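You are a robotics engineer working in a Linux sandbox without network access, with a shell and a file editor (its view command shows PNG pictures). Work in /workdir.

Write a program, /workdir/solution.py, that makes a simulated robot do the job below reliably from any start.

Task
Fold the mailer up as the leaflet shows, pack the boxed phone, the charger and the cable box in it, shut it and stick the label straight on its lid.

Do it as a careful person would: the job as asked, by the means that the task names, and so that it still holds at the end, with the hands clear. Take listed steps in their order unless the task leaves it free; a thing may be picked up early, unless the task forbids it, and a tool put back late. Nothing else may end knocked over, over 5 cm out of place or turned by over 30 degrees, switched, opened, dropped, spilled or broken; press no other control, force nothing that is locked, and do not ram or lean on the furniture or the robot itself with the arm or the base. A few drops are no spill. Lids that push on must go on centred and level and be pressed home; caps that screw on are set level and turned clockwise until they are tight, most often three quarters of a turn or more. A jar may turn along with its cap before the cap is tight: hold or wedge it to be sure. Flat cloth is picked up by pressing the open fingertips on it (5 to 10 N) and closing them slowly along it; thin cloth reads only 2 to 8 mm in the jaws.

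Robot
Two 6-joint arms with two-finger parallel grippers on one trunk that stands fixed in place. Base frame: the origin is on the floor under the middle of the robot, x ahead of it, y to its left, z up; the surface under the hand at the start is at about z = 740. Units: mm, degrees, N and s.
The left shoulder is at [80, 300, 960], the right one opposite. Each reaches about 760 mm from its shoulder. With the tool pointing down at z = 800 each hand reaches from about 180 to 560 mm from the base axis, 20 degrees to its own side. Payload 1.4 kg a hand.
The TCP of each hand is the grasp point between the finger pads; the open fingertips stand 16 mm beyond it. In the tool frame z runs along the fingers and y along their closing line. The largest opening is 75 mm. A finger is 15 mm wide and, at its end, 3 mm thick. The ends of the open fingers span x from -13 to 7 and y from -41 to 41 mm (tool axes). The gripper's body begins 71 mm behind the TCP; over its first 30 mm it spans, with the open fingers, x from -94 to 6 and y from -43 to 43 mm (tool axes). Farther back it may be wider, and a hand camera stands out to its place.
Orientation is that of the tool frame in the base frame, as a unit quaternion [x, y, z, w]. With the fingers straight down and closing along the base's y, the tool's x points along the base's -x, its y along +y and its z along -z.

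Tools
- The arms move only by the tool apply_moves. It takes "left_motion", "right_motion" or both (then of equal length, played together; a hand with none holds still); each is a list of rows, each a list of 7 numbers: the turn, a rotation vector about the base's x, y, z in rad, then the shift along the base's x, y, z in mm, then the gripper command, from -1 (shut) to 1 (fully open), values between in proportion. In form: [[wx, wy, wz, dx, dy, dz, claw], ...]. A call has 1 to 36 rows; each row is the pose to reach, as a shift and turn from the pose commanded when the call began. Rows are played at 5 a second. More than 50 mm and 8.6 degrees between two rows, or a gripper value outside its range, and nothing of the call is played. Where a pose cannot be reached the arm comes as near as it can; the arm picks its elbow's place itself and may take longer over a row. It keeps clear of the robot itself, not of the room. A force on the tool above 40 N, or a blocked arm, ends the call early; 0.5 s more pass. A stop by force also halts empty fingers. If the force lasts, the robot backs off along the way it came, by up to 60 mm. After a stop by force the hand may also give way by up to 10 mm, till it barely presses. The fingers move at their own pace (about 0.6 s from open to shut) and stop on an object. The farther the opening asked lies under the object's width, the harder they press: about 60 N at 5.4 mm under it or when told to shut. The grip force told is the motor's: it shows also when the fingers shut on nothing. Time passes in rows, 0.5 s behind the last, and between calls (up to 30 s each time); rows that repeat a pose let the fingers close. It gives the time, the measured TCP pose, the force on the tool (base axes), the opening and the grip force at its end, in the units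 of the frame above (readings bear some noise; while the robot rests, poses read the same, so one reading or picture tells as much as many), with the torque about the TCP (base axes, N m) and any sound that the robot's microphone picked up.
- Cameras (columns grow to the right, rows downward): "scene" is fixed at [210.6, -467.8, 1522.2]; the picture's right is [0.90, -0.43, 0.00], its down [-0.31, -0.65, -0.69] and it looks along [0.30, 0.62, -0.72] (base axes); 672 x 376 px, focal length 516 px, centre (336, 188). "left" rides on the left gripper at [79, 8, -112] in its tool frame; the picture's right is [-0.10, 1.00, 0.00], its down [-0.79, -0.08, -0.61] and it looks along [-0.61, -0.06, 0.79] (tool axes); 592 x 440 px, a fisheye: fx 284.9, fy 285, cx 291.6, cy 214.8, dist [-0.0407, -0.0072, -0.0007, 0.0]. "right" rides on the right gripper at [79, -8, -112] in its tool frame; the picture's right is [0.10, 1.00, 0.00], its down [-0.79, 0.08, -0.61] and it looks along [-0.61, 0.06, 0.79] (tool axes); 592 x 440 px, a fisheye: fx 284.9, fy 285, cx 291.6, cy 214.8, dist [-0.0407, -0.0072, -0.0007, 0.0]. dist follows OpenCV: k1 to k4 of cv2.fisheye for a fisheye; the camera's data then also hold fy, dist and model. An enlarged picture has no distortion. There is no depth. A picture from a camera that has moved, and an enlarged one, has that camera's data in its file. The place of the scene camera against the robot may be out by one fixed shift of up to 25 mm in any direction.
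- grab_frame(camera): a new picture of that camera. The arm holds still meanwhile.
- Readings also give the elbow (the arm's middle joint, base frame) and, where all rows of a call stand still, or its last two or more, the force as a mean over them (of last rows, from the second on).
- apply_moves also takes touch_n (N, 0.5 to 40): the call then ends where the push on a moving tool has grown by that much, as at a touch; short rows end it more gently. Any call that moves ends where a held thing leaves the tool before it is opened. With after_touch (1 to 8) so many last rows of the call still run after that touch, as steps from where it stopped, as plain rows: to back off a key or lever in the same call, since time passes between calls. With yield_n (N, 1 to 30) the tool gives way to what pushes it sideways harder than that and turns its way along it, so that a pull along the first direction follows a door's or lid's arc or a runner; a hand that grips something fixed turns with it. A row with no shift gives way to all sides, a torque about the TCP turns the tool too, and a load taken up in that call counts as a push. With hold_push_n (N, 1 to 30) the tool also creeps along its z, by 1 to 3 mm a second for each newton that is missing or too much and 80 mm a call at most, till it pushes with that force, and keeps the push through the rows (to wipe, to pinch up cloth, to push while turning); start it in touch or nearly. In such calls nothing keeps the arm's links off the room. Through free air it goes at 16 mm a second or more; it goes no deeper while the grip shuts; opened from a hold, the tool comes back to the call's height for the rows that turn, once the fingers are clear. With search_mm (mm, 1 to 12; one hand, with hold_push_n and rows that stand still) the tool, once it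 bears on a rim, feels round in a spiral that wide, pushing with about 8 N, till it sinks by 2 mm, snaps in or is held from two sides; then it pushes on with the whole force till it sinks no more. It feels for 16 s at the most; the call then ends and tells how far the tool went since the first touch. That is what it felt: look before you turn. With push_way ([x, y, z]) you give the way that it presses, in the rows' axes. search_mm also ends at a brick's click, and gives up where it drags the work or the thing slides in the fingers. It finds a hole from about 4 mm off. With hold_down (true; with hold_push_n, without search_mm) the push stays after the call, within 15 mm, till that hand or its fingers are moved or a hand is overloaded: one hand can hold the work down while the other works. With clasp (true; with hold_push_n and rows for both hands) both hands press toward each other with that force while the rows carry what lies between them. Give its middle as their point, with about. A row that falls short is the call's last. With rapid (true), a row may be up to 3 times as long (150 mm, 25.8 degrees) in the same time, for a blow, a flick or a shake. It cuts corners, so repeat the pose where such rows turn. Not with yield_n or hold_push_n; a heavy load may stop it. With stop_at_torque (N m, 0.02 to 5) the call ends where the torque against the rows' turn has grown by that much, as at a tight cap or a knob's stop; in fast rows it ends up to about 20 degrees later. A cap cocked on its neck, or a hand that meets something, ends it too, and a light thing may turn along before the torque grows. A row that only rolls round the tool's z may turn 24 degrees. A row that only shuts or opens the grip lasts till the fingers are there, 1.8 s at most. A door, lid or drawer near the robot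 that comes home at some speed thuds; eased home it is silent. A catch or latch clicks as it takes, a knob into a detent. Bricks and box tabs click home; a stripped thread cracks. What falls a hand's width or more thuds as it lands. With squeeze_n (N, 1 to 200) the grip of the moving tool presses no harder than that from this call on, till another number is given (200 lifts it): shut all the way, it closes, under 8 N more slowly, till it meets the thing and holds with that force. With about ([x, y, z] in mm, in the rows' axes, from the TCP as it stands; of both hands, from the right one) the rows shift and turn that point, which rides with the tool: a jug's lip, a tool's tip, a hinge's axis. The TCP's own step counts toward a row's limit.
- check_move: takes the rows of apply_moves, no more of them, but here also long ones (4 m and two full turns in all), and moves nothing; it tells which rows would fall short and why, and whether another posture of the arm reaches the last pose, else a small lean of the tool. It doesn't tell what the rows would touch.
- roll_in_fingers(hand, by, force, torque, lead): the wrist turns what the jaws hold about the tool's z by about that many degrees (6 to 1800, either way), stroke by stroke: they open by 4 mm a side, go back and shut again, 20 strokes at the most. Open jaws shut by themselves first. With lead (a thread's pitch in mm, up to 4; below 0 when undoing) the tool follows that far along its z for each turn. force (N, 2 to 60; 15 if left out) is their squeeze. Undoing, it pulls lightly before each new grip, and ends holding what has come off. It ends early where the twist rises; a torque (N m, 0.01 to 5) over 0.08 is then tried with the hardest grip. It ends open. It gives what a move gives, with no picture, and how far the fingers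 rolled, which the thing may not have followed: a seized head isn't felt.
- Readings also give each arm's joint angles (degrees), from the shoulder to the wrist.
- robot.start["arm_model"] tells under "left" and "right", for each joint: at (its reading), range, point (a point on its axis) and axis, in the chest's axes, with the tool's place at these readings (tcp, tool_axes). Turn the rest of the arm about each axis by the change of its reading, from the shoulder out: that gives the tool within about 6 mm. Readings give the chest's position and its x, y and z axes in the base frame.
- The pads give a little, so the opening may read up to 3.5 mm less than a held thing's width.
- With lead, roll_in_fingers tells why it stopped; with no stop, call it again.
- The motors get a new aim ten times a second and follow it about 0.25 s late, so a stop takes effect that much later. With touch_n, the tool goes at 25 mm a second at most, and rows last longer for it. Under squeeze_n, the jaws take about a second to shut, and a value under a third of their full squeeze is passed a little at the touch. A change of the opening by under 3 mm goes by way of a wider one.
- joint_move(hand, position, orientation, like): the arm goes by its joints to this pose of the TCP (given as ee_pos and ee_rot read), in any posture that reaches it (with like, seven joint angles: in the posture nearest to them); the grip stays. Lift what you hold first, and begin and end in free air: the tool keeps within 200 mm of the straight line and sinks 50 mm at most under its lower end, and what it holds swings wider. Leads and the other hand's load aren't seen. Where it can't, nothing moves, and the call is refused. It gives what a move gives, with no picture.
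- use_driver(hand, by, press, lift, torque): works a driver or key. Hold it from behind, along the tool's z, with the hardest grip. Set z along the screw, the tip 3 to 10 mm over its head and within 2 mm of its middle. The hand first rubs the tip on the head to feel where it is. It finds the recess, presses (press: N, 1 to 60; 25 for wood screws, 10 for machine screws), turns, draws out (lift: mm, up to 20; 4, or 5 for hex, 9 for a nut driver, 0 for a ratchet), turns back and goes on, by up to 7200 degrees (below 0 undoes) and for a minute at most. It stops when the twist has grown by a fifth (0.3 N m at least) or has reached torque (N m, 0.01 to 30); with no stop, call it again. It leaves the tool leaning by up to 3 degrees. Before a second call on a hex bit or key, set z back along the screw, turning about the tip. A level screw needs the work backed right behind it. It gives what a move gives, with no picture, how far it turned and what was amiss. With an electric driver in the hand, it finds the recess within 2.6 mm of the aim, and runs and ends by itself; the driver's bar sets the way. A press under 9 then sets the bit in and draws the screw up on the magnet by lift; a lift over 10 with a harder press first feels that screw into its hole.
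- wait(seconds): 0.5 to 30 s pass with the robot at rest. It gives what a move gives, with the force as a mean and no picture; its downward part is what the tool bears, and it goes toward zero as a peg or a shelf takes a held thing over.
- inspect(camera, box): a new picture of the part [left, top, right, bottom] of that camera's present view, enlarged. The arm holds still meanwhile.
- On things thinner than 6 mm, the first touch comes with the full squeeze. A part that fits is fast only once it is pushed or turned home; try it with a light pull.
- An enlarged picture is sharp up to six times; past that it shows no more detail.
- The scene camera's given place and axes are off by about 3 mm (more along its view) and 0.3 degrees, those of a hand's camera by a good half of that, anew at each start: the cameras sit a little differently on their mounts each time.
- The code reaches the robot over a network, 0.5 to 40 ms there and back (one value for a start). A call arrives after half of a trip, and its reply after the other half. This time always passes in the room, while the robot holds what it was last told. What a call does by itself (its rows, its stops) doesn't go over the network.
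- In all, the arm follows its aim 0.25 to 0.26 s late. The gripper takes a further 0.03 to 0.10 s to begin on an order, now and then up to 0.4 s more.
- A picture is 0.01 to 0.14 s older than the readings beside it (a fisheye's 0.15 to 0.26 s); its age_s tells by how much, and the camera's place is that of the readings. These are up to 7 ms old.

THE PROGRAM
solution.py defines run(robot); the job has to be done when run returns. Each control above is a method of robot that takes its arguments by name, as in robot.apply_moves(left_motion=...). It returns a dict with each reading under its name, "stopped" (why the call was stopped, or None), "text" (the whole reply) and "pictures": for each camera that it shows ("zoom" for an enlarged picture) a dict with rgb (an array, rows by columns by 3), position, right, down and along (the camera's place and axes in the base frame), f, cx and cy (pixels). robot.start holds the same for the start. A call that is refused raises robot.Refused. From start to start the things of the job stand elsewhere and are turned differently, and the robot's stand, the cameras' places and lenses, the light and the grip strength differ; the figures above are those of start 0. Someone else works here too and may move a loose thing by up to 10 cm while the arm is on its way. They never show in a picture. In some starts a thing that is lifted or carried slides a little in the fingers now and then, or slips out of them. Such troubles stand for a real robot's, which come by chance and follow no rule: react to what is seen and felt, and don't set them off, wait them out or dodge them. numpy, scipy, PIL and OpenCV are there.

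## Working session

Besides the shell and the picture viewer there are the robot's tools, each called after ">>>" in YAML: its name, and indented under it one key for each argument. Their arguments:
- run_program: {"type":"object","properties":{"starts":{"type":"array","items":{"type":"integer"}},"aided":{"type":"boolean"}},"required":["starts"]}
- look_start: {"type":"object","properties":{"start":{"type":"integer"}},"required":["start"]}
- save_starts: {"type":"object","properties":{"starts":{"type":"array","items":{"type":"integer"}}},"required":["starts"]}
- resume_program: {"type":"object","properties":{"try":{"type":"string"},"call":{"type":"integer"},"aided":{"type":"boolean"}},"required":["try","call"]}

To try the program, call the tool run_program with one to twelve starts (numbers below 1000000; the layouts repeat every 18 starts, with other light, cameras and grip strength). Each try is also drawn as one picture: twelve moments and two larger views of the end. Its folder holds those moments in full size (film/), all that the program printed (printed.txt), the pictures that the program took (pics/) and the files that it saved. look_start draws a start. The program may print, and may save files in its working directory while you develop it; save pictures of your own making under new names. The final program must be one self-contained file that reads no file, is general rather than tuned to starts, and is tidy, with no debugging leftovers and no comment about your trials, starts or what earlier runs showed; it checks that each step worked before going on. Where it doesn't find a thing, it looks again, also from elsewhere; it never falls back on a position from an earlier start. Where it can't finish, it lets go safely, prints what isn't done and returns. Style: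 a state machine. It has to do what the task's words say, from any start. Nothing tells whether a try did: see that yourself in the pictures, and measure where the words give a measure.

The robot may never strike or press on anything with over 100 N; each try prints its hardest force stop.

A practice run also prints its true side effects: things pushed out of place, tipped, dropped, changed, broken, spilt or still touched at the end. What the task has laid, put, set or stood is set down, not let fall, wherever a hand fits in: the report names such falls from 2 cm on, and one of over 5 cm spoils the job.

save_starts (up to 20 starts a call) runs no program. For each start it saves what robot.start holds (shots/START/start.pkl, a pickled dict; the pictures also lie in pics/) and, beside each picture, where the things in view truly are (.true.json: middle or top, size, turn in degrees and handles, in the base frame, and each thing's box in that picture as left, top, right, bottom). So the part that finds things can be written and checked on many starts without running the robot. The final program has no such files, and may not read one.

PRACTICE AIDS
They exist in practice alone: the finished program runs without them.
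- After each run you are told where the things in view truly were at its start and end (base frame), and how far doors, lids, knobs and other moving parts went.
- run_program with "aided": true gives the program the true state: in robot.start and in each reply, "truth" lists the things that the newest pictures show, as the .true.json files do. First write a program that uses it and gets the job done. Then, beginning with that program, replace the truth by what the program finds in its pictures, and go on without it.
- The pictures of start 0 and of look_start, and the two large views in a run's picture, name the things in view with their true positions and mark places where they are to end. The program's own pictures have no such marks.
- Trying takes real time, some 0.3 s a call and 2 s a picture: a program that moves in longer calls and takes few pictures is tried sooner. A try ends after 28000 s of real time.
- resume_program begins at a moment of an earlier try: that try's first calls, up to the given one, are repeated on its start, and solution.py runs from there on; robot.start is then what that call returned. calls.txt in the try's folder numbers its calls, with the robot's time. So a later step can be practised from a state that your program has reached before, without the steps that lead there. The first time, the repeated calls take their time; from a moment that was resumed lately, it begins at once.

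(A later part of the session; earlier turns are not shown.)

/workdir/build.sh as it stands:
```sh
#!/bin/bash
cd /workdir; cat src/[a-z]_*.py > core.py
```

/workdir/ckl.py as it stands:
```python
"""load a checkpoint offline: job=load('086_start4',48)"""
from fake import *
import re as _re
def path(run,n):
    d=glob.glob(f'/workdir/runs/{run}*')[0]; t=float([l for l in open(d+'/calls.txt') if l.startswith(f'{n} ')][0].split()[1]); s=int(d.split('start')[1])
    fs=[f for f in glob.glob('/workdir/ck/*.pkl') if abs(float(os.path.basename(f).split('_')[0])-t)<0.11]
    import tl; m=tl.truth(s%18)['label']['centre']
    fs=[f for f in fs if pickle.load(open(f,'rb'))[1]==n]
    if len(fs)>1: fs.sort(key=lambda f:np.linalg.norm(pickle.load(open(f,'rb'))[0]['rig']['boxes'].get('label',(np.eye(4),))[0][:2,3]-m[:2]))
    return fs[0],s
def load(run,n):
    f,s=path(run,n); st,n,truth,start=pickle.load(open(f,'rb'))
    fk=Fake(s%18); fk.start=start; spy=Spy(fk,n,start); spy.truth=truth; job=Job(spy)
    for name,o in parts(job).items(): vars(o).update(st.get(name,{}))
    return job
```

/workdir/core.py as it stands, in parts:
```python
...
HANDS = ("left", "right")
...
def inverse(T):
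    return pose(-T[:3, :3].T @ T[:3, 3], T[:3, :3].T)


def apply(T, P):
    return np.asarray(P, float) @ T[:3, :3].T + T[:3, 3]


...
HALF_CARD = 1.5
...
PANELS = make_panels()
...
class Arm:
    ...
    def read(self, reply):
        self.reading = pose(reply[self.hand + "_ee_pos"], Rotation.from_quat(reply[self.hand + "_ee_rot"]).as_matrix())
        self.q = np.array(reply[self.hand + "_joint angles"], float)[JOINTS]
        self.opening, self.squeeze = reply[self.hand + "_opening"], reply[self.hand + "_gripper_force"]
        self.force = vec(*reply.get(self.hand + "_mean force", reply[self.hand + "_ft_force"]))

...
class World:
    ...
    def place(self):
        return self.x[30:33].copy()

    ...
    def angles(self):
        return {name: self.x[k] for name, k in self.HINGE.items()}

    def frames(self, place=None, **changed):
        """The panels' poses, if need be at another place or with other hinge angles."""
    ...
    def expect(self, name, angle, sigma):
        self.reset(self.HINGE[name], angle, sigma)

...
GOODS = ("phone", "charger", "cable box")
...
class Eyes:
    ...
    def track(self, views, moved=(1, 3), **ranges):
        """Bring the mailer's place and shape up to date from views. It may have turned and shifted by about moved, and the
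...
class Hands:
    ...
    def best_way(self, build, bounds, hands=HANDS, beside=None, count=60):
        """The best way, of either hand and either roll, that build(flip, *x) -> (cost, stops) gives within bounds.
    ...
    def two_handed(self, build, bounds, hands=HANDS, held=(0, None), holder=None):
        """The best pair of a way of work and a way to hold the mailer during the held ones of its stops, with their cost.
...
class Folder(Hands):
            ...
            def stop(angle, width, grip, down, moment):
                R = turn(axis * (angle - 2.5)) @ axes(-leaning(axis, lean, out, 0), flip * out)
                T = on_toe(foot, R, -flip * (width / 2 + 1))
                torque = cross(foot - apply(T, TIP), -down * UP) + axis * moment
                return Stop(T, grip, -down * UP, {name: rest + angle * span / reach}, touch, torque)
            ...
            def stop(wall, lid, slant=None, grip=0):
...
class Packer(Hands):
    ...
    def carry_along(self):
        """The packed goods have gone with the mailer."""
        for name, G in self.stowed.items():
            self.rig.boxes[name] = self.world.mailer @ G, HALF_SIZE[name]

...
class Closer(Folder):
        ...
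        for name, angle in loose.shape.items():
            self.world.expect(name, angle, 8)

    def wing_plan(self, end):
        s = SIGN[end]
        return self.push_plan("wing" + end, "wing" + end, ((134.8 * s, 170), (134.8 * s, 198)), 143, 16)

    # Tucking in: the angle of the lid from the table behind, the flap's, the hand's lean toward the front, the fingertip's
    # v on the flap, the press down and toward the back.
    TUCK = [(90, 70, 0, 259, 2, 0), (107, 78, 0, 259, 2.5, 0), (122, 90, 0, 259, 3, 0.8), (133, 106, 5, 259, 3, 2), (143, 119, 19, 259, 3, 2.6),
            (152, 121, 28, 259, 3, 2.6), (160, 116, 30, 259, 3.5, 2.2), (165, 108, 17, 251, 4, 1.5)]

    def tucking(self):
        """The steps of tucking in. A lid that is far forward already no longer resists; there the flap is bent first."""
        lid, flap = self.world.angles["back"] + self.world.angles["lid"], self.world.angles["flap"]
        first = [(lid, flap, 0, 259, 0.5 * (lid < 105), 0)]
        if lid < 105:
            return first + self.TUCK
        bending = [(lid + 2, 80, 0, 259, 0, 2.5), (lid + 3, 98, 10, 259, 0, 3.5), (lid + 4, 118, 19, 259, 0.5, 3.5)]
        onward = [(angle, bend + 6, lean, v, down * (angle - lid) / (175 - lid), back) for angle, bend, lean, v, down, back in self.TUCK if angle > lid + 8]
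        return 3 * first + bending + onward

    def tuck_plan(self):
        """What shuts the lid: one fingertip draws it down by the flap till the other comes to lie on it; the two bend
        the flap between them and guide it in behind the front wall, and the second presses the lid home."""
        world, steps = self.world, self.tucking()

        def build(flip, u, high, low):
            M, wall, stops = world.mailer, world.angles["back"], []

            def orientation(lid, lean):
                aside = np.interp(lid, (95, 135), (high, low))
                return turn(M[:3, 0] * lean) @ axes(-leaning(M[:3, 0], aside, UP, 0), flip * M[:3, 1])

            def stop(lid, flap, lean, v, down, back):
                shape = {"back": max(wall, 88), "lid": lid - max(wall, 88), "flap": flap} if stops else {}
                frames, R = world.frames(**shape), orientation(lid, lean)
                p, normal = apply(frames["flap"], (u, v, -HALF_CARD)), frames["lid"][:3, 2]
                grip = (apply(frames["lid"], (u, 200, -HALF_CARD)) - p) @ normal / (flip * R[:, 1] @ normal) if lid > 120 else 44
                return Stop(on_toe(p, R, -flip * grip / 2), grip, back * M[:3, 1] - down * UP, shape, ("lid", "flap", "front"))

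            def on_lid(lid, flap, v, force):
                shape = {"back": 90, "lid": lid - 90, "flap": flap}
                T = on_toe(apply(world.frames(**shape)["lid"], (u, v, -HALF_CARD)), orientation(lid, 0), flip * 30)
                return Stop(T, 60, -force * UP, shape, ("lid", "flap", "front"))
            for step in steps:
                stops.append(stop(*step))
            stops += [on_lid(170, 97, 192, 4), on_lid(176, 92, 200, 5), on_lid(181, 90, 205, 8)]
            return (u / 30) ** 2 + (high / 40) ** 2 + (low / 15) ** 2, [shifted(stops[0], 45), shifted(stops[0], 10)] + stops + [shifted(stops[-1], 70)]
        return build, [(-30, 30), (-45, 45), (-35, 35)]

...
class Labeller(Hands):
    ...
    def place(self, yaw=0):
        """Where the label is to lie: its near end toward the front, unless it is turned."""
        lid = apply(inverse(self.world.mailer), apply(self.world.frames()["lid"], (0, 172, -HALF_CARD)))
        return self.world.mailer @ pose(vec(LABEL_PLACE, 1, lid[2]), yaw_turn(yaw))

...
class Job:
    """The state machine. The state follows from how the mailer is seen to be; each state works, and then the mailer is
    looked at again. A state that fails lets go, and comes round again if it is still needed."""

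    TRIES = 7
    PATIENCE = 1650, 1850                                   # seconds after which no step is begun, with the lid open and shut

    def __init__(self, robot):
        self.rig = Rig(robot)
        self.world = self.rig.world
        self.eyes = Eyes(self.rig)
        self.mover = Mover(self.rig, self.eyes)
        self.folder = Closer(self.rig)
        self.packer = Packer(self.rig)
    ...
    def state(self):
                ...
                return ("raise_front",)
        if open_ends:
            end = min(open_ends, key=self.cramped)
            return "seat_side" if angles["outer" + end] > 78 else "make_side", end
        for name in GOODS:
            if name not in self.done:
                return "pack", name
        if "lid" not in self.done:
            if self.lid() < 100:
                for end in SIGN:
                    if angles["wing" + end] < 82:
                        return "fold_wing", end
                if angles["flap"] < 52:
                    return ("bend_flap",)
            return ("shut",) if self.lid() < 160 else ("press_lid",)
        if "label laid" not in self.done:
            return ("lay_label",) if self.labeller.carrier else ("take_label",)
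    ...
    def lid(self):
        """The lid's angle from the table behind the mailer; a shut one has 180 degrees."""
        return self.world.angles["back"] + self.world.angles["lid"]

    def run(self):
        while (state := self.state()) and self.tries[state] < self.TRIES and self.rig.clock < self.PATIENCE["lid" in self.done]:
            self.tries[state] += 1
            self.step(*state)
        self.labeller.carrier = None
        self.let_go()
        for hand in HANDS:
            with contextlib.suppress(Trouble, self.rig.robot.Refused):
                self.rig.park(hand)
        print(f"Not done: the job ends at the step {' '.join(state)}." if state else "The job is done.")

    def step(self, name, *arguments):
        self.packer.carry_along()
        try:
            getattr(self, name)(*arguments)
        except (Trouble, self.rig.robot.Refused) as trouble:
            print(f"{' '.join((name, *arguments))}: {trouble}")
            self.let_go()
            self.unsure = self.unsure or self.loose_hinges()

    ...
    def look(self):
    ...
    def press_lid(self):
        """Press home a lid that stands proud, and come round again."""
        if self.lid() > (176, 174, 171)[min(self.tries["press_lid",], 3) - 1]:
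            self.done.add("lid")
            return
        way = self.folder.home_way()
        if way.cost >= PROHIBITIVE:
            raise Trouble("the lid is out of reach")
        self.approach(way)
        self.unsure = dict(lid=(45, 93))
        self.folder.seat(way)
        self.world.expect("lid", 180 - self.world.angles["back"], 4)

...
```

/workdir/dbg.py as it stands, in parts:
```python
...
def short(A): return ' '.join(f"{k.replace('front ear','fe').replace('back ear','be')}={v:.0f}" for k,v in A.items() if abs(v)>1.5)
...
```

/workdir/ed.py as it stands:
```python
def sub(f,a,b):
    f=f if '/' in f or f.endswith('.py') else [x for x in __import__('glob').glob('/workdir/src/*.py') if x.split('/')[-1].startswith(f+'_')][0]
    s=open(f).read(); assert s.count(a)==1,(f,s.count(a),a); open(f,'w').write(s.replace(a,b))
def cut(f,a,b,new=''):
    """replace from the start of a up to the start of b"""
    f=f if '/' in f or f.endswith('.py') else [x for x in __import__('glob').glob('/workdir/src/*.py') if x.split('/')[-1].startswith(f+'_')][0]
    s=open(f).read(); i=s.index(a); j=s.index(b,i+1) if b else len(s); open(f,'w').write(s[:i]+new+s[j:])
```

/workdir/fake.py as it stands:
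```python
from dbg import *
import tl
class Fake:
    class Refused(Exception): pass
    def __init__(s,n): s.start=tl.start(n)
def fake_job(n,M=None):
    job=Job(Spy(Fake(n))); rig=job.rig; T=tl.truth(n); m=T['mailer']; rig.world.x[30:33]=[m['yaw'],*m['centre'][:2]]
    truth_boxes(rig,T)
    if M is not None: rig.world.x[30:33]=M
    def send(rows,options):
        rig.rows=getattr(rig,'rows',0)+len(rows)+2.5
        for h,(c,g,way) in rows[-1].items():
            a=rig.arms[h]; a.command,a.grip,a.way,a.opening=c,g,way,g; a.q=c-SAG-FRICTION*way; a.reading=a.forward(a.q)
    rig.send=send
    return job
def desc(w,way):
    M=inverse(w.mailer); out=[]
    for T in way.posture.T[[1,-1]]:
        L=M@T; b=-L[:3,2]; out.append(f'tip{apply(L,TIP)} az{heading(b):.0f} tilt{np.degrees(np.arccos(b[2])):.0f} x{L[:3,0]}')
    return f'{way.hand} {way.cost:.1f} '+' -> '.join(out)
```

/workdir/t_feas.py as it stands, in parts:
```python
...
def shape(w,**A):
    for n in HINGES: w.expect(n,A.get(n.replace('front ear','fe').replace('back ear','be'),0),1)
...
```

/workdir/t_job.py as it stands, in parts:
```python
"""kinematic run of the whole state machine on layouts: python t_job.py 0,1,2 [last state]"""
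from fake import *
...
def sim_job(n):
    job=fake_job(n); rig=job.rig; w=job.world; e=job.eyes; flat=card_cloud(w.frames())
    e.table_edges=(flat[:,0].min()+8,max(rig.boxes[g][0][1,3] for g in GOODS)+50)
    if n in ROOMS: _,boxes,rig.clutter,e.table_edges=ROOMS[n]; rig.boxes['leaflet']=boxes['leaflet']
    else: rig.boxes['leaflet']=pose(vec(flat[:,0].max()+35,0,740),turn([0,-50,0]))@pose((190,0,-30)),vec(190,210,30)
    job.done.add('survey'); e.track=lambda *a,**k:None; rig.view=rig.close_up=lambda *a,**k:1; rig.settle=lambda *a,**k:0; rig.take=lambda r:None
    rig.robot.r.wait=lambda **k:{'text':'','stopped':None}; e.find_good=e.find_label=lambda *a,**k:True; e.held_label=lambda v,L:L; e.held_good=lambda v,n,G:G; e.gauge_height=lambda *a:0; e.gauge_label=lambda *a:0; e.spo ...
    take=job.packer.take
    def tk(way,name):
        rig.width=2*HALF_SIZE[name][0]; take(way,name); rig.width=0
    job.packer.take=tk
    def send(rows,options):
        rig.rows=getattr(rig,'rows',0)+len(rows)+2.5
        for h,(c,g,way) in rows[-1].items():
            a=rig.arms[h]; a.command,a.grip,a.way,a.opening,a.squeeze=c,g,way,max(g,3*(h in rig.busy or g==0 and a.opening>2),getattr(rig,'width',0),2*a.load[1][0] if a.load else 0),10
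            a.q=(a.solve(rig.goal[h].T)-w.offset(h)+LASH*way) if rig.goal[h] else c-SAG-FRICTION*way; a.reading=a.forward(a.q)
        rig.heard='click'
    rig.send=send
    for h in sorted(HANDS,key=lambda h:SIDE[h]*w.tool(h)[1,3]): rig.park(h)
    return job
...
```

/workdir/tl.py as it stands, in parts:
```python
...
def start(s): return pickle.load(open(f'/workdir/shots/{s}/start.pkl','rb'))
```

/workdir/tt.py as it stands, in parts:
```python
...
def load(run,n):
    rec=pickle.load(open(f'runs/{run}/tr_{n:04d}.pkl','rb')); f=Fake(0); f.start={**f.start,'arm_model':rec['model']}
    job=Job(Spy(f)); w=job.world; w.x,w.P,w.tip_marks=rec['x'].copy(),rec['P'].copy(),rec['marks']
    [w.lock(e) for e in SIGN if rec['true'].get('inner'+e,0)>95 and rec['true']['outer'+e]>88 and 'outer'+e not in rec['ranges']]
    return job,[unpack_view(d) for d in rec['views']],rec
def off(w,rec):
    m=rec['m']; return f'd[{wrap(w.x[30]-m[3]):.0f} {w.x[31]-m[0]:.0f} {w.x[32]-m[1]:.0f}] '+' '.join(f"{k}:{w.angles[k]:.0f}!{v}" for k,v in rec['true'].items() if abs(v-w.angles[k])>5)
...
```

```bash
cd /workdir; cat src/j_label.py; sed -n '/def play/,/def settle/p' src/e_rig.py
```

```text
# ---------------------------------------------------------------- the label

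LABEL = HALF_SIZE["label"]
LABEL_PLACE = 20.0                                  # its middle on the lid, along u


class Labeller(Hands):
    """The handgrips that take the label from its feeder and stick it on."""

    DEPTH = 12.0                                            # of the grip on the label's end

    def __init__(self, rig):
        super().__init__(rig)
        self.carrier = self.pinching = None                 # the hand that holds the label, and how

    def on_label(self, L, pinching, bend, shift=(0, 0, 0), grip=0.0, touch=()):
        """The stop that pinches the near end of a label at L, bent up by an angle. pinching tells the hand's roll and its slant."""
        (flip, slant), B = pinching, L[:3, :3] @ turn((-bend, 0, 0))
        tip = vec(-8 * np.sin(np.radians(slant)), self.DEPTH - LABEL[1], 0) + shift
        return Stop(tip_at(apply(L, tip), B @ axes(polar(90 - slant), flip * UP)), grip, touch=touch)

    def carried(self):
        """Where the label should hang in the fingers."""
        return self.world.tool(self.carrier) @ inverse(self.on_label(np.eye(4), self.pinching, 0).T)

    def place(self, yaw=0):
        """Where the label is to lie: its near end toward the front, unless it is turned."""
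        lid = apply(inverse(self.world.mailer), apply(self.world.frames()["lid"], (0, 172, -HALF_CARD)))
        return self.world.mailer @ pose(vec(LABEL_PLACE, 1, lid[2]), yaw_turn(yaw))

    def laying_way(self, hand, pinching):
        """A way to lay the label square on the lid: across it, as the leaflet has it, or else along it."""
        def build(end, bend, along=False):
            P, sine = self.place(90 * (1 - end + along)), np.sin(np.radians(bend))
            first, last = vec(0, 71 * (1 - np.cos(np.radians(bend + 5))), 71 * sine + 6), vec(0, 0.5, 4 + 6 * sine)
            steps = [first + 25 * UP, first, np.maximum(first * (0, 0.35, 0.55), last), last]
            stops = [self.on_label(P, pinching, bend, shift, touch=("lid", "flap")) for shift in steps]
            loose = self.on_label(P, pinching, bend, last, 9, ("lid", "flap"))
            stops[0].place = P
            return 30 * along + ((bend - 15) / 14) ** 2, stops + [loose, shifted(loose, 50)]
        way = self.best_way(build, [(8, 65)], [hand], count=16)
        return way if way.cost < PROHIBITIVE else self.best_way(lambda *x: build(*x, True), [(8, 65)], [hand], count=16)

    def scoop(self, slant, bend):
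        """Shifts and openings with which the lower finger of a steep hand lifts the label's end, while the upper one
        stays just over the feeder."""
        sine, cosine = np.sin(np.radians(bend)), np.cos(np.radians(bend))
        low = min(15, 72 * cosine - 3.5)
        touching = low * cosine / sine - self.DEPTH
        path = [(touching - 5, -low, 0), (touching + 2, -low, 0), (max(touching + 2, -3), -2, 16), (2, 3.5, 0)]
        grips = [max((3.5 - up) / cosine, least) for _, up, least in path]
        corner = 5 * abs(np.sin(np.radians(slant))) * sine
        return [(vec(0, ahead + grip / 2 * sine, up + grip / 2 * cosine + corner), grip) for (ahead, up, _), grip in zip(path, grips)]

    def taking_way(self):
        """A way to peel the label off its feeder, with a grip that also serves to lay it on the lid."""
        laying, touch = {}, ("label", "feeder")

        def build(flip, slant, bend):
            L, pinching = self.rig.boxes["label"][0], (flip, 7.5 * round(slant / 7.5))
            closing = self.scoop(slant, bend) if bend > 45 else [((0, 0, 0), grip) for grip in (32, 26, 14, 0)]
            stops = [self.on_label(L, pinching, bend, shift, grip, touch) for shift, grip in closing]
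            stops += [self.on_label(L, pinching, max(bend, least), (0, ahead * max(bend / 40, 1), up), touch=touch)
                      for least, ahead, up in ((35, 8, 20), (45, 24, 55), (40, 22, 85))]
            stops[-1].pinching = pinching
            return 8 * (bend > 45) + (slant / 50) ** 2 + ((bend - 20) / 25) ** 2, [shifted(stops[0], 45)] + stops

        def beside(way):
            key = way.hand, way.stops[-1].pinching
            if way.cost < PROHIBITIVE and key not in laying:
                laying[key] = self.laying_way(*key)
            return shortfall(way.posture.from_box(*self.rig.boxes["feeder"]), 0, 6) + (laying[key].cost if key in laying else PROHIBITIVE)
        for bends in ((0, 45), (46, 80)):
            way = self.best_way(build, [(-80, 80), bends], HANDS, beside, 60)
            way.cost += beside(way)
            if way.cost < PROHIBITIVE:
                break
        return way

    def take(self, way):
        rig, hand = self.rig, way.hand
        stops = way.build()
        rig.go(hand, stops[1:2], 50)
        rig.settle(hand, 1, 3)
        rig.go(hand, stops[2:5], 10, 5, squeeze_n=200)
        self.carrier, self.pinching = hand, stops[-1].pinching
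        rig.go(hand, stops[5:], 25)

    def pressing_way(self, P, places, hands, beside=None):
        """A way to press shut fingers on the label at P, at places in its own frame."""
        def build(flip, a, b, roll):
            R = axes(-leaning(P[:3, 0], a, P[:3, 1], b), flip * P[:3, :3] @ polar(roll))
            stops = []
            for place in places:
                down = Stop(on_toe(apply(P, (*place, 0)), R), 0, -6 * UP, touch=("lid", "flap", "wingL", "wingR"))
                stops += [shifted(down, 11 * UP), down, shifted(down, 11 * UP)]
            return (a * a + b * b) / 1600, [shifted(stops[0], 50)] + stops
        return self.best_way(build, [(-45, 45), (-20, 20), (-90, 90)], hands, beside, 40)

    def lay(self, way, press, seen):
        """Lower the label, which has been seen at a pose, onto the lid, far end first. The other hand holds that end
        down while the fingers leave."""
        rig, hand = self.rig, way.hand
        slip = inverse(self.world.tool(hand)) @ self.carried() @ inverse(seen) @ self.world.tool(hand)
        above, *lowering, loose, clear = [Stop(stop.T @ slip, stop.grip) for stop in way.build()]
        rig.go(hand, [above], 60)
        rig.settle(hand, 1.5, 2)
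        rig.go(hand, lowering, 20)
        self.carrier = None
        high, over, down, lifted = press.build()
        rig.go(press.hand, [over], 80)
        self.land(press.hand, down)
        rig.follow({hand: [loose]}, 4, squeeze_n=200)
        rig.go(hand, [shifted(loose, 25)], 10)
        rig.go(hand, [clear], 40)
        rig.busy.discard(hand)
        rig.go(press.hand, [lifted, high], 60)

    def smooth(self, P):
        """Press the label at P on all over, from the end that is stuck already."""
        way = self.pressing_way(P, [(x, y) for y in (31, 10, -10, -31) for x in (-15, 15)], HANDS)
        if way.cost >= PROHIBITIVE:
            raise Trouble("the label cannot be pressed on")
        self.rig.travel(way.hand, way.stops)
        self.rig.go(way.hand, [sunk(stop, stop.press) if stop.press.any() else stop for stop in way.stops[1:]], 22)
        self.rig.withdraw(way.hand, 50)
    def play(self, plans, hold=1, **options):
        """Send joint commands (angles, opening, way of each joint) as rows of poses, split where a row is too long."""
        length = max(map(len, plans.values())) + hold
        plans = {hand: plan + plan[-1:] * (length - len(plan)) for hand, plan in plans.items()}
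        last = {hand: self.arms[hand].command for hand in plans}
        rows = []
        for k in range(length):
            count = 1
            for hand, plan in plans.items():
                distance, angle = gap(self.arms[hand].forward(last[hand]), self.arms[hand].forward(plan[k][0]))
                count = max(count, int(max(distance / 47, angle / 8.1)) + 1)
            for f in np.arange(1, count + 1) / count:
                rows.append({hand: (last[hand] + (plan[k][0] - last[hand]) * f, *plan[k][1:]) for hand, plan in plans.items()})
            last = {hand: plan[k][0] for hand, plan in plans.items()}
        for first in range(0, len(rows), 36):
            self.send(rows[first:first + 36], options)

    def send(self, rows, options):
        motions = {}
        for hand in rows[0]:
            arm = self.arms[hand]
            start = arm.forward(arm.command)
            motions[hand + "_motion"] = []
            for row in rows:
                T = arm.forward(row[hand][0])
                step = [*np.radians(turn_of(T[:3, :3] @ start[:3, :3].T)), *(T[:3, 3] - start[:3, 3])]
                motions[hand + "_motion"].append([float(x) for x in (*step, np.clip(row[hand][1] / 37.5 - 1, -1, 1))])
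        reply = self.robot.apply_moves(**motions, **options)
        self.take(reply)
        missed, goals = [float(mm) for mm in re.findall(r"short by ([\d.]+) mm", reply["text"])], dict(self.goal)
        short = max(missed, default=0) > 15
        for hand, (command, grip, way) in rows[-1].items():
            arm = self.arms[hand]
            arm.command, arm.grip, arm.way, arm.checks = command, grip, way, 0 if missed else arm.checks
            if short:
                arm.command, self.goal[hand] = arm.q + SAG + FRICTION * way, None
        if reply["stopped"]:                        # which makes both arms forget their commands
            self.take(self.robot.wait(seconds=0.5))
            kept = {hand: [(arm.command, arm.grip, arm.way)] for hand, arm in self.arms.items() if hand in self.busy}
            for hand, arm in self.arms.items():
                arm.command, arm.checks, self.goal[hand] = arm.q.copy(), 0, None
            if "left the tool" in reply["stopped"] and not any(self.arms[hand].load for hand in rows[0]):
                left = rows[min(int(re.search(r"row (\d+)", reply["stopped"])[1]), len(rows)) - 1:]
                self.goal = {hand: goals[hand] if hand in kept or hand in rows[0] else None for hand in HANDS}
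                return self.play(kept | {hand: [row[hand] for row in left] for hand in rows[0]}, 0, **options)
            raise Trouble(f"the move was {reply['stopped']}")
        if short:
            raise OutOfReach("the move fell short")

    def take(self, reply):
        self.clock = reply.get("clock", self.clock)
        for hand, arm in self.arms.items():
            before = arm.q
            arm.read(reply)
            if np.abs(arm.q - before).max() > 0.25:
                self.world.drift(hand, np.linalg.norm(arm.q - before))
        self.heard += " ".join(line for line in reply["text"].splitlines() if "sound" in line or "heard" in line)

    def view(self, camera, pic=None):
        """A picture of a camera, with the places of both grippers and arms as that camera's own data have them."""
        pic = pic or self.robot.grab_frame(camera=camera)["pictures"][camera]
        world = self.world
        if camera == "scene":
            D = inverse(twist(world.x[World.SCENE], pic["position"]))
        else:
            D = self.arms[camera].reading @ inverse(world.tool(camera))
        hands = [(D @ world.tool(hand), self.arms[hand].opening) for hand in HANDS]
        balls = [(apply(D, centre), radius) for hand in HANDS if hand != camera
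                 for centre, radius in zip(self.posture(hand).balls[0], BALL_SIZE)]
        goods = [self.boxes[name] for name in GOODS if name in self.boxes]
        goods += [(world.tool(hand) @ arm.load[0], arm.load[1]) for hand, arm in self.arms.items() if arm.load]
        if camera == "scene":
            return View(camera, pic, hands, balls, goods=goods)
        arm = self.arms[camera]
        view = View(camera, pic, hands, balls, arm.q.copy(), arm.way.copy(), goods)
        if arm.opening < 0.4 and camera not in self.busy and len(world.tip_marks[camera]) < 9:
            world.tip_marks[camera] += [mark for mark in [view.tip_mark(arm.reading)] if mark is not None]
        return view

    def close_up(self, centre, radius):
        """An enlarged picture of the scene camera round a point."""
        pic = self.robot.start["pictures"]["scene"]
        height, width = pic["rgb"].shape[:2]
        half = min(pic["f"] * radius / np.linalg.norm(centre - pic["position"]), height / 2) * vec(width / height, 1)
        middle = np.clip(project(centre, pic)[0], half, vec(width, height) - half)
        reply = self.robot.inspect(camera="scene", box=[int(x) for x in (*(middle - half), *(middle + half))])
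        return self.view("scene", reply["pictures"]["zoom"])
```

```bash
cd /workdir; export OMP_NUM_THREADS=1; python - <<'E'
from ed import *
sub('z', "if self.lid() < 100:", 'if self.lid() < 100 or not self.tries["shut",]:')
s=open('t_job.py').read()
s=s.replace("    take=job.packer.take\n","""    e.covered=lambda v:True
    tuck=job.folder.tuck; n_t=[0]
    def tu(way):
        tuck(way); n_t[0]+=1
        if n_t[0]==1: w.expect('lid',53,3); w.expect('flap',48,3)
        if n_t[0]==2: w.expect('lid',78,3); w.expect('flap',97,3)
    job.folder.tuck=tu
    take=job.packer.take
""")
open('t_job.py','w').write(s)
E
./build.sh; cat > t_look.py <<'E'
from tt import *
for run,n in (('097_start45',609),('097_start47',601),('097_start52',653),('097_start36',688)):
    job,views,rec=load(run,n); w=job.world
    def review(moved,hands,**r): job.eyes.track(views,moved,**r); return views
    job.eyes.review=review; job.unsure=rec['ranges']; job.tries['look',]=1; job.tries['shut',]=1; job.done|={'survey','L','R',*GOODS}
    job.look(); print(run,round(job.lid()),off(w,rec),job.state())
E
python t_look.py; FOLDED=1 timeout 250 python t_job.py "[5,14,0,9]" | cut -c1-420
```

```text
097_start45 102 d[-0 -1 6] flap:75!68 innerL:100!92 topL:80!87 ('shut',)
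097_start47 175 d[0 -1 1] wingL:84!89 ('press_lid',)
097_start52 174 d[-1 4 -7] flap:99!92 ('press_lid',)
097_start36 169 d[1 5 3] flap:92!99 ('press_lid',)
5:[-56 356 -121] packphone(2) packphone(0) packcharger(2) packcharger(0) packcable box(2) packcable box(0) fold_wingL(3) fold_wingR(4) shut(5) shut(3) press_lid(0) press_lid(0) take_label(5) lay_label(1) smooth_label(3) cpu33
14:[14 352 -63] packphone(2) packphone(0) packcharger(2) packcharger(0) packcable box(2) packcable box(0) fold_wingL(4) fold_wingR(3) shut(3) shut(3) press_lid(0) press_lid(0) take_label(5) lay_label(1) smooth_label(2) cpu31
0:[-88 318 59] packphone(2) packphone(0) packcharger(3) packcharger(0) packcable box(2) packcable box(0) fold_wingL(3) fold_wingR(4) shut(4) shut(5) press_lid(0) press_lid(0) take_label(12) lay_label(1) smooth_label(3) cpu42
9:[69 514 127] packphone(2) packphone(0) packcharger(2) packcharger(0) packcable box(1) packcable box(2) packcable box(0) fold_wingL(3) fold_wingR(4) shut(4) shut(3) press_lid(0) press_lid(0) take_label(5) lay_label(1) smooth_label(3) cpu34
```

```bash
cd /workdir; export OMP_NUM_THREADS=1; cat > e3.py <<'E'
from ed import *
cut('i', "    def tucking(self):", "    def tuck_plan(self):", '''    EDGE = 280                                              # the v of the flap's edge

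    def tucking(self):
        """The steps of tucking in. A lid that is far forward already no longer resists; there the flap is bent first.
        The fingertip would slide off a flap that stands well out, so that one is pushed in by its edge."""
        lid, flap = self.world.angles["back"] + self.world.angles["lid"], self.world.angles["flap"]
        first = [(lid, flap, 0, 259, 0.5 * (lid < 105), 0)]
        if lid < 105:
            return first + self.TUCK
        bending = [(lid + 2, 80, 0, 259, 0, 2.5), (lid + 3, 98, 10, 259, 0, 3.5), (lid + 4, 118, 19, 259, 0.5, 3.5)]
        if lid > 132 and flap < 62:
            first = [(lid, flap, 13, 291, 0, 0, 8)]
            bending = [(lid + 1, flap + 12, 15, 291, 1, 2), (lid + 2, 80, 19, 289, 1.5, 4.5), (lid + 2, 100, 24, 284, 1, 5),
                       (lid + 3, 120, 26, 274, 0.5, 4.5), (lid + 6, 126, 28, 259, 0.5, 4)]
        onward = [(angle, bend + 6, lean, v, down * (angle - lid) / (175 - lid), back)
                  for angle, bend, lean, v, down, back in self.TUCK if angle > lid + 8]
        return 3 * first + bending + onward

''')
sub('i', '''            def stop(lid, flap, lean, v, down, back):
''', '''            def stop(lid, flap, lean, v, down, back, short=0):
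''')
sub('i', '''                p, normal = apply(frames["flap"], (u, v, -HALF_CARD)), frames["lid"][:3, 2]
                grip = (apply(frames["lid"], (u, 200, -HALF_CARD)) - p) @ normal / (flip * R[:, 1] @ normal) if lid > 120 else 44
''', '''                past, normal = max(v - self.EDGE, 0), frames["lid"][:3, 2]
                p = apply(frames["flap"], (u, v - past, -HALF_CARD)) + past * R[:, 2] - short * M[:3, 1]
                grip = (apply(frames["lid"], (u, 200, -HALF_CARD)) - p) @ normal / (flip * R[:, 1] @ normal) if lid > 120 else 44
                grip = min(grip + past, 75)
''')
sub('i', '''    # v on the flap, the press down and toward the back.
''', '''    # v on the flap (past its edge: so far down over it), the press down and toward the back, and how far it stays short.
''')
sub('i', "(165, 108, 17, 251, 4, 1.5)]\n\n    EDGE", "(165, 108, 17, 251, 4, 1.5)]\n    EDGE")
sub('z', "(176, 174, 171)", "(176, 173, 170)")
E
python e3.py; ./build.sh; cat > t_tk.py <<'E'
from ckl import *
import sys
for run,ck in (('097_start51',587),('097_start50',556)):
    job=load(run,ck); w=job.world; f=job.folder
    print(run,{k:round(w.angles[k]) for k in ('back','lid','flap')},w.place.round())
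    cost,work,hold=f.two_handed(*f.tuck_plan(), HANDS, (4, None), f.backstop_way)
    print('cost',round(cost,1),work and (work.hand,round(work.cost,1),round(hold.cost,1)))
    if not work: work=f.best_way(*f.tuck_plan()); print(work.cost)
    Mi=inverse(w.mailer)
    for s in work.stops[3:]:
        a,b=sorted((apply(Mi@s.T,(1,y*s.grip/2,16)).round() for y in (1,-1)),key=lambda p:p[1])
        F=w.frames(**s.shape); e=apply(Mi@F['flap'],(0,280,0)).round(); c=apply(Mi@F['flap'],PANELS['flap']['hinge']).round()
        nb=(apply(inverse(F['lid'])@w.mailer,b))[2]
        print({k:round(v) for k,v in s.shape.items() if k!='back'},'grip',round(s.grip),'front',a,'backf',b,'over lid',round(-nb),'edge',e[1:],'crease',c[1:])
E
python t_tk.py
```

```text
097_start51 {'back': 92, 'lid': 52, 'flap': 52} [-92. 381.  13.]
cost 6.0 ('left', np.float64(0.1), np.float64(5.9))
{'lid': 52, 'flap': 52} grip 75 front [  5. -91. 101.] backf [  5. -18. 118.] over lid 5 edge [-85. 110.] crease [-36. 124.]
{'lid': 52, 'flap': 52} grip 75 front [  5. -91. 101.] backf [  5. -18. 118.] over lid 5 edge [-85. 110.] crease [-36. 124.]
{'lid': 53, 'flap': 64} grip 75 front [  5. -80.  88.] backf [  5.  -7. 108.] over lid 5 edge [-82.  97.] crease [-37. 123.]
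{'lid': 54, 'flap': 80} grip 75 front [  5. -72.  76.] backf [  5.  -1. 101.] over lid 4 edge [-74.  84.] crease [-38. 121.]
{'lid': 54, 'flap': 100} grip 69 front [  4. -58.  71.] backf [ 4.  4. 99.] over lid 5 edge [-59.  74.] crease [-38. 121.]
{'lid': 55, 'flap': 120} grip 49 front [  4. -43.  74.] backf [ 4.  1. 95.] over lid 1 edge [-41.  68.] crease [-39. 119.]
{'lid': 58, 'flap': 126} grip 32 front [  4. -40.  84.] backf [  4. -12.  99.] over lid 2 edge [-36.  63.] crease [-42. 114.]
{'lid': 68, 'flap': 122} grip 37 front [  4. -45.  67.] backf [  4. -13.  86.] over lid 2 edge [-39.  47.] crease [-50.  97.]
{'lid': 73, 'flap': 114} grip 43 front [  4. -51.  66.] backf [  4. -10.  78.] over lid 1 edge [-45.  37.] crease [-53.  88.]
{'lid': 80, 'flap': 97} grip 60 front [  4. -76.  74.] backf [  4. -16.  74.] over lid 2 edge [-55.  27.] crease [-53.  78.]
{'lid': 86, 'flap': 92} grip 60 front [  4. -86.  67.] backf [  4. -26.  67.] over lid 2 edge [-56.  15.] crease [-54.  67.]
{'lid': 91, 'flap': 90} grip 60 front [  4. -91.  59.] backf [  4. -31.  59.] over lid 1 edge [-53.   5.] crease [-54.  57.]
{'lid': 91, 'flap': 90} grip 60 front [ -1. -91. 129.] backf [ -1. -31. 129.] over lid 71 edge [-53.   5.] crease [-54.  57.]
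097_start50 {'back': 92, 'lid': 54, 'flap': 51} [-95. 426.  -5.]
cost 10.1 ('left', np.float64(0.5), np.float64(9.6))
{'lid': 54, 'flap': 51} grip 75 front [  2. -92.  99.] backf [  2. -18. 116.] over lid 5 edge [-85. 108.] crease [-36. 123.]
{'lid': 54, 'flap': 51} grip 75 front [  2. -92.  99.] backf [  2. -18. 116.] over lid 5 edge [-85. 108.] crease [-36. 123.]
{'lid': 55, 'flap': 63} grip 75 front [  2. -80.  87.] backf [  2.  -8. 106.] over lid 3 edge [-82.  96.] crease [-37. 121.]
{'lid': 56, 'flap': 80} grip 75 front [  2. -71.  74.] backf [ 2. -0. 99.] over lid 3 edge [-73.  82.] crease [-38. 120.]
{'lid': 56, 'flap': 100} grip 70 front [  1. -58.  69.] backf [ 1.  6. 97.] over lid 5 edge [-58.  72.] crease [-38. 120.]
{'lid': 57, 'flap': 120} grip 49 front [  1. -42.  72.] backf [ 1.  2. 94.] over lid 1 edge [-41.  66.] crease [-39. 118.]
{'lid': 60, 'flap': 126} grip 33 front [  1. -40.  82.] backf [  1. -11.  98.] over lid 2 edge [-35.  62.] crease [-42. 113.]
{'lid': 68, 'flap': 122} grip 37 front [  1. -44.  67.] backf [  1. -12.  86.] over lid 2 edge [-38.  47.] crease [-49.  97.]
{'lid': 73, 'flap': 114} grip 43 front [  1. -50.  66.] backf [ 1. -9. 78.] over lid 1 edge [-44.  37.] crease [-52.  88.]
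{'lid': 80, 'flap': 97} grip 60 front [  1. -76.  74.] backf [  1. -16.  74.] over lid 2 edge [-55.  27.] crease [-53.  78.]
{'lid': 86, 'flap': 92} grip 60 front [  1. -86.  67.] backf [  1. -26.  67.] over lid 2 edge [-56.  15.] crease [-54.  67.]
{'lid': 91, 'flap': 90} grip 60 front [  1. -91.  59.] backf [  1. -31.  59.] over lid 1 edge [-53.   5.] crease [-54.  57.]
{'lid': 91, 'flap': 90} grip 60 front [ -5. -91. 129.] backf [ -5. -31. 129.] over lid 71 edge [-53.   5.] crease [-54.  57.]
```

```bash
cd /workdir; export OMP_NUM_THREADS=1; cat > e4.py <<'E'
from ed import *
sub('z', "PATIENCE = 1650, 1850 ", "PATIENCE = 1750, 1950 ")
sub('z', '''        print(f"Not done: the job ends at the step {' '.join(state)}." if state else "The job is done.")
''', '''        undone = [words for part, words in self.PARTS.items() if part not in self.done]
        print(f"Not done: {', '.join(undone)}." if undone else "The job is done.")
''')
sub('z', "    TRIES = 7\n", '''    PARTS = {"L": "folding the left side", "R": "folding the right side", **{name: "packing the " + name for name in GOODS},
             "lid": "shutting the mailer", "label": "sticking the label on"}
    TRIES = 7                                               # of one state
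''')
sub('z', '''        self.packer.carry_along()
        try:
            getattr(self, name)(*arguments)
        except (Trouble, self.rig.robot.Refused) as trouble:
            print(f"{' '.join((name, *arguments))}: {trouble}")
''', '''        if name != "look":
            print(f"{self.rig.clock:4.0f} s", name, *arguments)
        self.packer.carry_along()
        try:
            getattr(self, name)(*arguments)
        except (Trouble, self.rig.robot.Refused, LookupError, ValueError) as trouble:
            print(f"       {name} failed: {trouble}")
''')
E
python e4.py; ./build.sh; cat > mkfinal.py <<'E'
head='''"""Folds the mailer, packs the phone, the charger and the cable box in it, shuts it and sticks the label on its lid.

The mailer is a tree of card panels, which is fitted to the edges in the pictures together with the errors of the arms
and cameras (World, Eyes). Each handgrip is a short list of stops on that model, for which a free way is searched
(Folder, Packer, Closer, Labeller, Mover); Rig takes the soft arms there. Job, at the end, is the state machine.
Units are mm, degrees, N and s. In the mailer's own frame, u runs along its long side and v toward its lid."""
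'''
open('solution.py','w').write(head+open('core.py').read().rstrip()+'\n\n\ndef run(robot):\n    Job(robot).run()\n')
E
python mkfinal.py; wc solution.py; python - <<'E'
import ast,re,collections
s=open('/workdir/solution.py').read(); t=ast.parse(s)
words=collections.Counter(re.findall(r'[A-Za-z_]\w*',s))
names=[n.name for n in ast.walk(t) if isinstance(n,(ast.FunctionDef,ast.ClassDef))]+[x.id for n in ast.walk(t) if isinstance(n,ast.Assign) for y in n.targets for x in ast.walk(y) if isinstance(x,ast.Name)]+[x.attr for n in ast.walk(t) if isinstance(n,ast.Assign) for y in n.targets for x in ast.walk(y) if isinstance(x,ast.Attribute)]+[a.asname or a.name for n in ast.walk(t) if isinstance(n,(ast.Import,ast.ImportFrom)) for a in n.names]
print('unused',sorted({n for n in names if words[n]<2}))
print('longest',max(map(len,s.splitlines())))
E
grep -n -i 'truth\|open(\|pickle\|debug\|trial\|start [0-9]\|TODO\|print(' solution.py | cut -c1-150; python -m pyflakes solution.py 2>&1 | head; python -c "import solution"; (timeout 200 python t_job.py "[12]" > tj2.txt 2>&1 & FOLDED=1 timeout 200 python t_job.py "[0]" > tj1.txt 2>&1; wait); cat tj1.txt tj2.txt | cut -c1-600; python - <<'E'
# the real entry point on a saved start: survey begins, the clock is read
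import pickle,glob
print([k for k in pickle.load(open(glob.glob('/workdir/shots/*/start.pkl')[0],'rb')) if k in('clock','truth')])
E
```

```text
  3197  22070 174393 solution.py
unused ['felt', 'on_plane']
longest 163
2827:        print(f"Not done: {', '.join(undone)}." if undone else "The job is done.")
2831:            print(f"{self.rig.clock:4.0f} s", name, *arguments)
2836:            print(f"       {name} failed: {trouble}")
python3.13: No module named pyflakes
0:[-88 318 59] packphone(3) packphone(0) packcharger(3) packcharger(0) packcable box(2) packcable box(0) fold_wingL(4) fold_wingR(4) shut(5) shut(5) press_lid(0) press_lid(0) take_label(13) lay_label(1) smooth_label(3) cpu46
12:[-84 263 167] >[-84 248 152] lift_flap(28) raise_back(3) >[-84 383 92] lift_front(4) crimp_back(4) raise_front(4) make_sideL(37) make_sideR(23) packphone(2) packphone(0) packcharger(2) packcharger(0) packcable box(1) packcable box(2) packcable box(0) fold_wingL(3) fold_wingR(4) shut(3) shut(4) press_lid(0) press_lid(0) take_label(5) lay_label(1) smooth_label(4) cpu139
['clock']
```

```bash
cd /workdir; sed -n 1,75p dbg.py | cut -c1-190
```

```text
from core import *
import core, pickle, json, os, glob, time
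np.set_printoptions(precision=1,suppress=True,linewidth=170)
TN={'front wall':'front','back wall':'back','lid':'lid','tuck flap':'flap'}
for n,e in (('right','R'),('left','L')):
    TN.update({f'{n} front ear':'front ear'+e,f'{n} back ear':'back ear'+e,f'{n} lid wing':'wing'+e,f'{n} outer wall':'outer'+e,f'{n} wall top':'top'+e,f'{n} inner wall':'inner'+e})
def draw(pic,frames,scale=1):
    im=cv2.resize(pic['rgb'][...,::-1],None,fx=scale,fy=scale,interpolation=cv2.INTER_CUBIC)
    _,Q,X,kind=visible_edges(frames,pic['position'])
    for p,k in zip(project(Q,pic),kind):
        if np.abs(p).max()<2000: cv2.circle(im,(int((p[0]+.5)*scale*4-2),int((p[1]+.5)*scale*4-2)),3,[(0,0,255),(0,255,0),(255,0,0)][k],-1,cv2.LINE_AA,2)
    return im
class Spy:
    """wraps robot: keeps the newest truth, counts calls"""
    def __init__(s,robot,n=0,start=None):
        s.r=robot; s.start=start or robot.start; s.Refused=robot.Refused; s.truth={}; s.fresh={}; s.n=n; s.note(robot.start); s.last=robot.start
    def say(s,*a): pass
    def note(s,r):
        t=r.get('truth')
        if t is None: return
        if isinstance(t,dict): t=t['things']
        s.fresh={x['name']:x for x in t}; s.truth.update(s.fresh)
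    def __getattr__(s,k):
        f=getattr(s.r,k)
        def g(**kw):
            r=f(**kw); s.n+=1; s.note(r)
            if 'clock' in r: s.last=r
            if r.get('stopped'): print('STOPPED',s.n,r['stopped'])
            ex=[l for l in r['text'].splitlines() if not l.startswith(('left_','right_','left joints','right joints','chest','clock','taken','stops so far','stopped in')) and 'times; it has'
            if ex and k in('apply_moves','wait'): s.say('TEXT',s.n,ex)
            return r
        return g
    def angles(s,fresh=True): return {TN[n[7:]]:round(t['now']) for n,t in (s.fresh if fresh else s.truth).items() if n[7:] in TN}
    def mailer(s):
        m=s.truth['mailer']; return [int(x) for x in (*m['centre'],m['yaw'],m['tilt'])]
def tip(rig,h): return apply(inverse(rig.world.mailer),apply(rig.world.tool(h),TIP))
def lean(az,tilt,roll=0): return yaw_turn(az)@turn([0,-tilt,0])@yaw_turn(roll)@DOWN
def short(A): return ' '.join(f"{k.replace('front ear','fe').replace('back ear','be')}={v:.0f}" for k,v in A.items() if abs(v)>1.5)
SKIP=('fit','view','track','slide','step','let_go','shapes','send','line','log','robot','rig','world','arms','eyes','folder','packer','closer','labeller','mover')
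def parts(job): return {'job':job,'rig':job.rig,'world':job.rig.world,**job.rig.arms,**{k:v for k,v in vars(job).items() if k in('eyes','folder','packer','closer','labeller','mover')}}
def checkpoint(job,tag=''):
    r=job.rig.robot; os.makedirs('/workdir/ck',exist_ok=True)
    rep=job.rig.robot.wait(seconds=0.5); job.rig.take(rep)
    def ok(v):
        try: pickle.dumps(v); return True
        except Exception: return False
    st={n:{k:v for k,v in vars(o).items() if k not in SKIP and ok(v)} for n,o in parts(job).items()}
    key=np.array([rep['clock'],*rep['left_ee_pos'],*rep['right_ee_pos']])
    start={k:v for k,v in r.start.items() if k!='pictures'}; start['pictures']={c:{**p,'rgb':p['rgb'] if c=='scene' else None} for c,p in r.start['pictures'].items()}
    pickle.dump((st,r.n,r.truth,start),open('/workdir/ck/'+'_'.join(f'{x:.2f}' for x in key)+'.pkl','wb')); print(f' CK{tag}{r.n} t{rep["clock"]:.0f} c{time.process_time():.0f}')
def restore(robot,path=None):
    s=robot.start
    if path is None:
        if s['clock']<0.01: return Job(Spy(robot)),False
        key=np.array([s['clock'],*s['left_ee_pos'],*s['right_ee_pos']])
        fs=glob.glob('/workdir/ck/*.pkl'); d=[np.abs(np.array([float(x) for x in os.path.basename(f)[:-4].split('_')])-key).sum() for f in fs]
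        path=fs[int(np.argmin(d))]
        if min(d)>2: print('restore mismatch',min(d))
    st,n,truth,start=pickle.load(open(path,'rb'))
    spy=Spy(robot,n,start); spy.truth={**truth,**spy.truth}; job=Job(spy)
    for name,o in parts(job).items(): vars(o).update(st.get(name,{}))
    for e in SIGN:
        if job.world.angles['outer'+e]>80 and truth.get('mailer '+{'L':'left','R':'right'}[e]+' outer wall',{}).get('now',0)>85: job.done.add(e); job.world.lock(e)
    return job,True
def truth_boxes(rig,T=None):
    T=T or rig.robot.truth
    for n,k in (('boxed phone','phone'),('charger','charger'),('cable box','cable box')):
        t=T[n]; rig.boxes[k]=pose(t['centre'],yaw_turn(t['yaw'])),vec(*t['size'])/2
    t=T['label']; L=pose([*t['centre'][:2],740+40],yaw_turn(t['yaw']))
    rig.boxes['feeder']=L@pose((0,41,-2.5)),vec(60,59,37.5); rig.boxes['label']=L@pose((0,0,35)),vec(30,42,1)
    far=card_cloud(panel_frames(rig.world.mailer,{}))[:,0].max()
    rig.boxes['leaflet']=pose(vec(far+25,0,740),turn([0,-50,0]))@pose((200,0,-10)),vec(200,300,10)
def calibrate(job):
    rig=job.rig; robot=rig.robot; w=rig.world
    m=robot.truth['mailer']; w.x[30:33]=[m['yaw'],*m['centre'][:2]]
```

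```bash
cd /workdir; cat mkdev.py | cut -c1-200 | head -30; sed -n '/^def drive/,$p;/^def job_run/,$p' dbg.py | head -45 | cut -c1-200; grep -n '^def ' dbg.py | tail -8; grep -n 'felt' src/*.py | cut -c1-170; grep -n -A6 'def on_plane' src/*.py | cut -c1-150
```

```text
import sys
core,dbg=open('core.py').read(),open('dbg.py').read()
open('solution.py','w').write(f'''import sys, types
for name, source in (("core", {core!r}), ("dbg", {dbg!r})):
    sys.modules[name] = types.ModuleType(name)
    exec(compile(source, name + ".py", "exec"), vars(sys.modules[name]))


def run(robot):
    if "truth" in robot.start:
        sys.modules["dbg"].drive(robot, {sys.argv[1]})
    else:
        sys.modules["core"].Job(robot).run()
''')
def drive(robot,troubles=3,until=None,before=None,again=2,most=1600):
    real=sys.stdout; sys.stdout=open('out.txt','w',buffering=1)
    try:
        job,resumed=restore(robot); watched(job,troubles,lambda job:job.rig.robot.last['clock']>most or until and until(job),again)
        if resumed: job.tries.clear()
        if before: before(job)
        job.run()
    except KeyboardInterrupt: pass
    except Exception:
        import traceback; print(traceback.format_exc()[-900:])
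    sys.stdout=real; print(open('out.txt').read().splitlines()[-1][:60])
TRUE_NAME={'phone':'boxed phone'}
def true_of(job,name):
    t=job.rig.robot.truth[TRUE_NAME.get(name,name)]; return np.array([*t['centre'],t['yaw'],t.get('tilt',0)]).round().astype(int)
def early_tests(robot):
    job,_=restore(robot); watched(job,9); rig=job.rig; p=job.packer; lb=job.labeller; w=job.world
    job.survey()
    for name in GOODS:
        try:
            n=0
            while p.packing_way(name,False).cost>30 and n<3:
                n+=1; a=true_of(job,name); way=job.reach_for(name,lambda:p.fetching_way(name)); p.fetch(way,name); aim=rig.boxes[name][0][:3,3].round(); job.locate(name)
                print('fetch',name,round(way.cost),a,'for',aim,'->',true_of(job,name),'seen',place_of(rig.boxes[name][0]).round(),rig.robot.n)
            if n:
                way=job.reach_for(name,lambda:p.packing_way(name,False)); p.take(way,name); print(' took',rig.arms[way.hand].opening); p.set_down(way.hand); job.locate(name)
        except Trouble as e: print(name,e,rig.robot.n); job.let_go()
    lb.place=lambda end=1: pose(vec(385,-20,840),yaw_turn(-90+90-90*end))
    for _ in range(2):
        try:
            job.locate('label'); take=job.reach_for('label',lb.taking_way); print('label',desc(w,take),len(take.stops),true_of(job,'label'),'seen',place_of(rig.boxes['label'][0]).round(),rig.robot.n)
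            lb.take(take); lay=take.then; rig.view(take.hand); print(' taken',rig.arms[take.hand].opening,true_of(job,'label'),rig.robot.n)
            rig.travel(lay.hand,lay.stops); rig.busy.add(lay.hand); L=w.tool(lay.hand)@inverse(lb.grip)
            view=job.eyes.lookout(L[:3,3],[OTHER[take.hand]],steep=True); seen=job.eyes.held_label(view,L)
            print(' held',place_of(L).round(),L[2,3].round(),'seen',seen is not None and place_of(seen).round(),'true',true_of(job,'label'),rig.robot.n)
            if seen is not None: break
            rig.busy.clear()
        except Trouble as e: print('label',e,rig.robot.n); job.let_go()
def label_test(robot,edges=False):
    real=sys.stdout; sys.stdout=open('out.txt','w',buffering=1)
    try:
        job,_=restore(robot); watched(job,9); rig=job.rig; lb=job.labeller; w=job.world
        job.step('survey'); job.done|={'L','R',*GOODS}
        lb.place=lambda yaw=0: pose(vec(445,20,800),yaw_turn(yaw-90))
        job.arranged=lambda plan,unfit,room: None
        take=lb.take
210:def unpack_view(d):
212:def off_text(job):
216:def goods_text(job):
219:def watched(job,troubles=3,until=None,again=2):
251:def drive(robot,troubles=3,until=None,before=None,again=2,most=1600):
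263:def true_of(job,name):
265:def early_tests(robot):
288:def label_test(robot,edges=False):
src/e_rig.py:230:    def felt(self, hand):
src/a_geom.py:152:def on_plane(px, pic, z):
src/a_geom.py-153-    d = rays(px, pic)
src/a_geom.py-154-    return pic["position"] + d * ((z - pic["position"][2]) / np.minimum(d[:, 2], -1e-3))[:, None]
src/a_geom.py-155-
src/a_geom.py-156-
src/a_geom.py-157-def moved(pic, D):
src/a_geom.py-158-    out = dict(pic, position=apply(D, pic["position"]))
```

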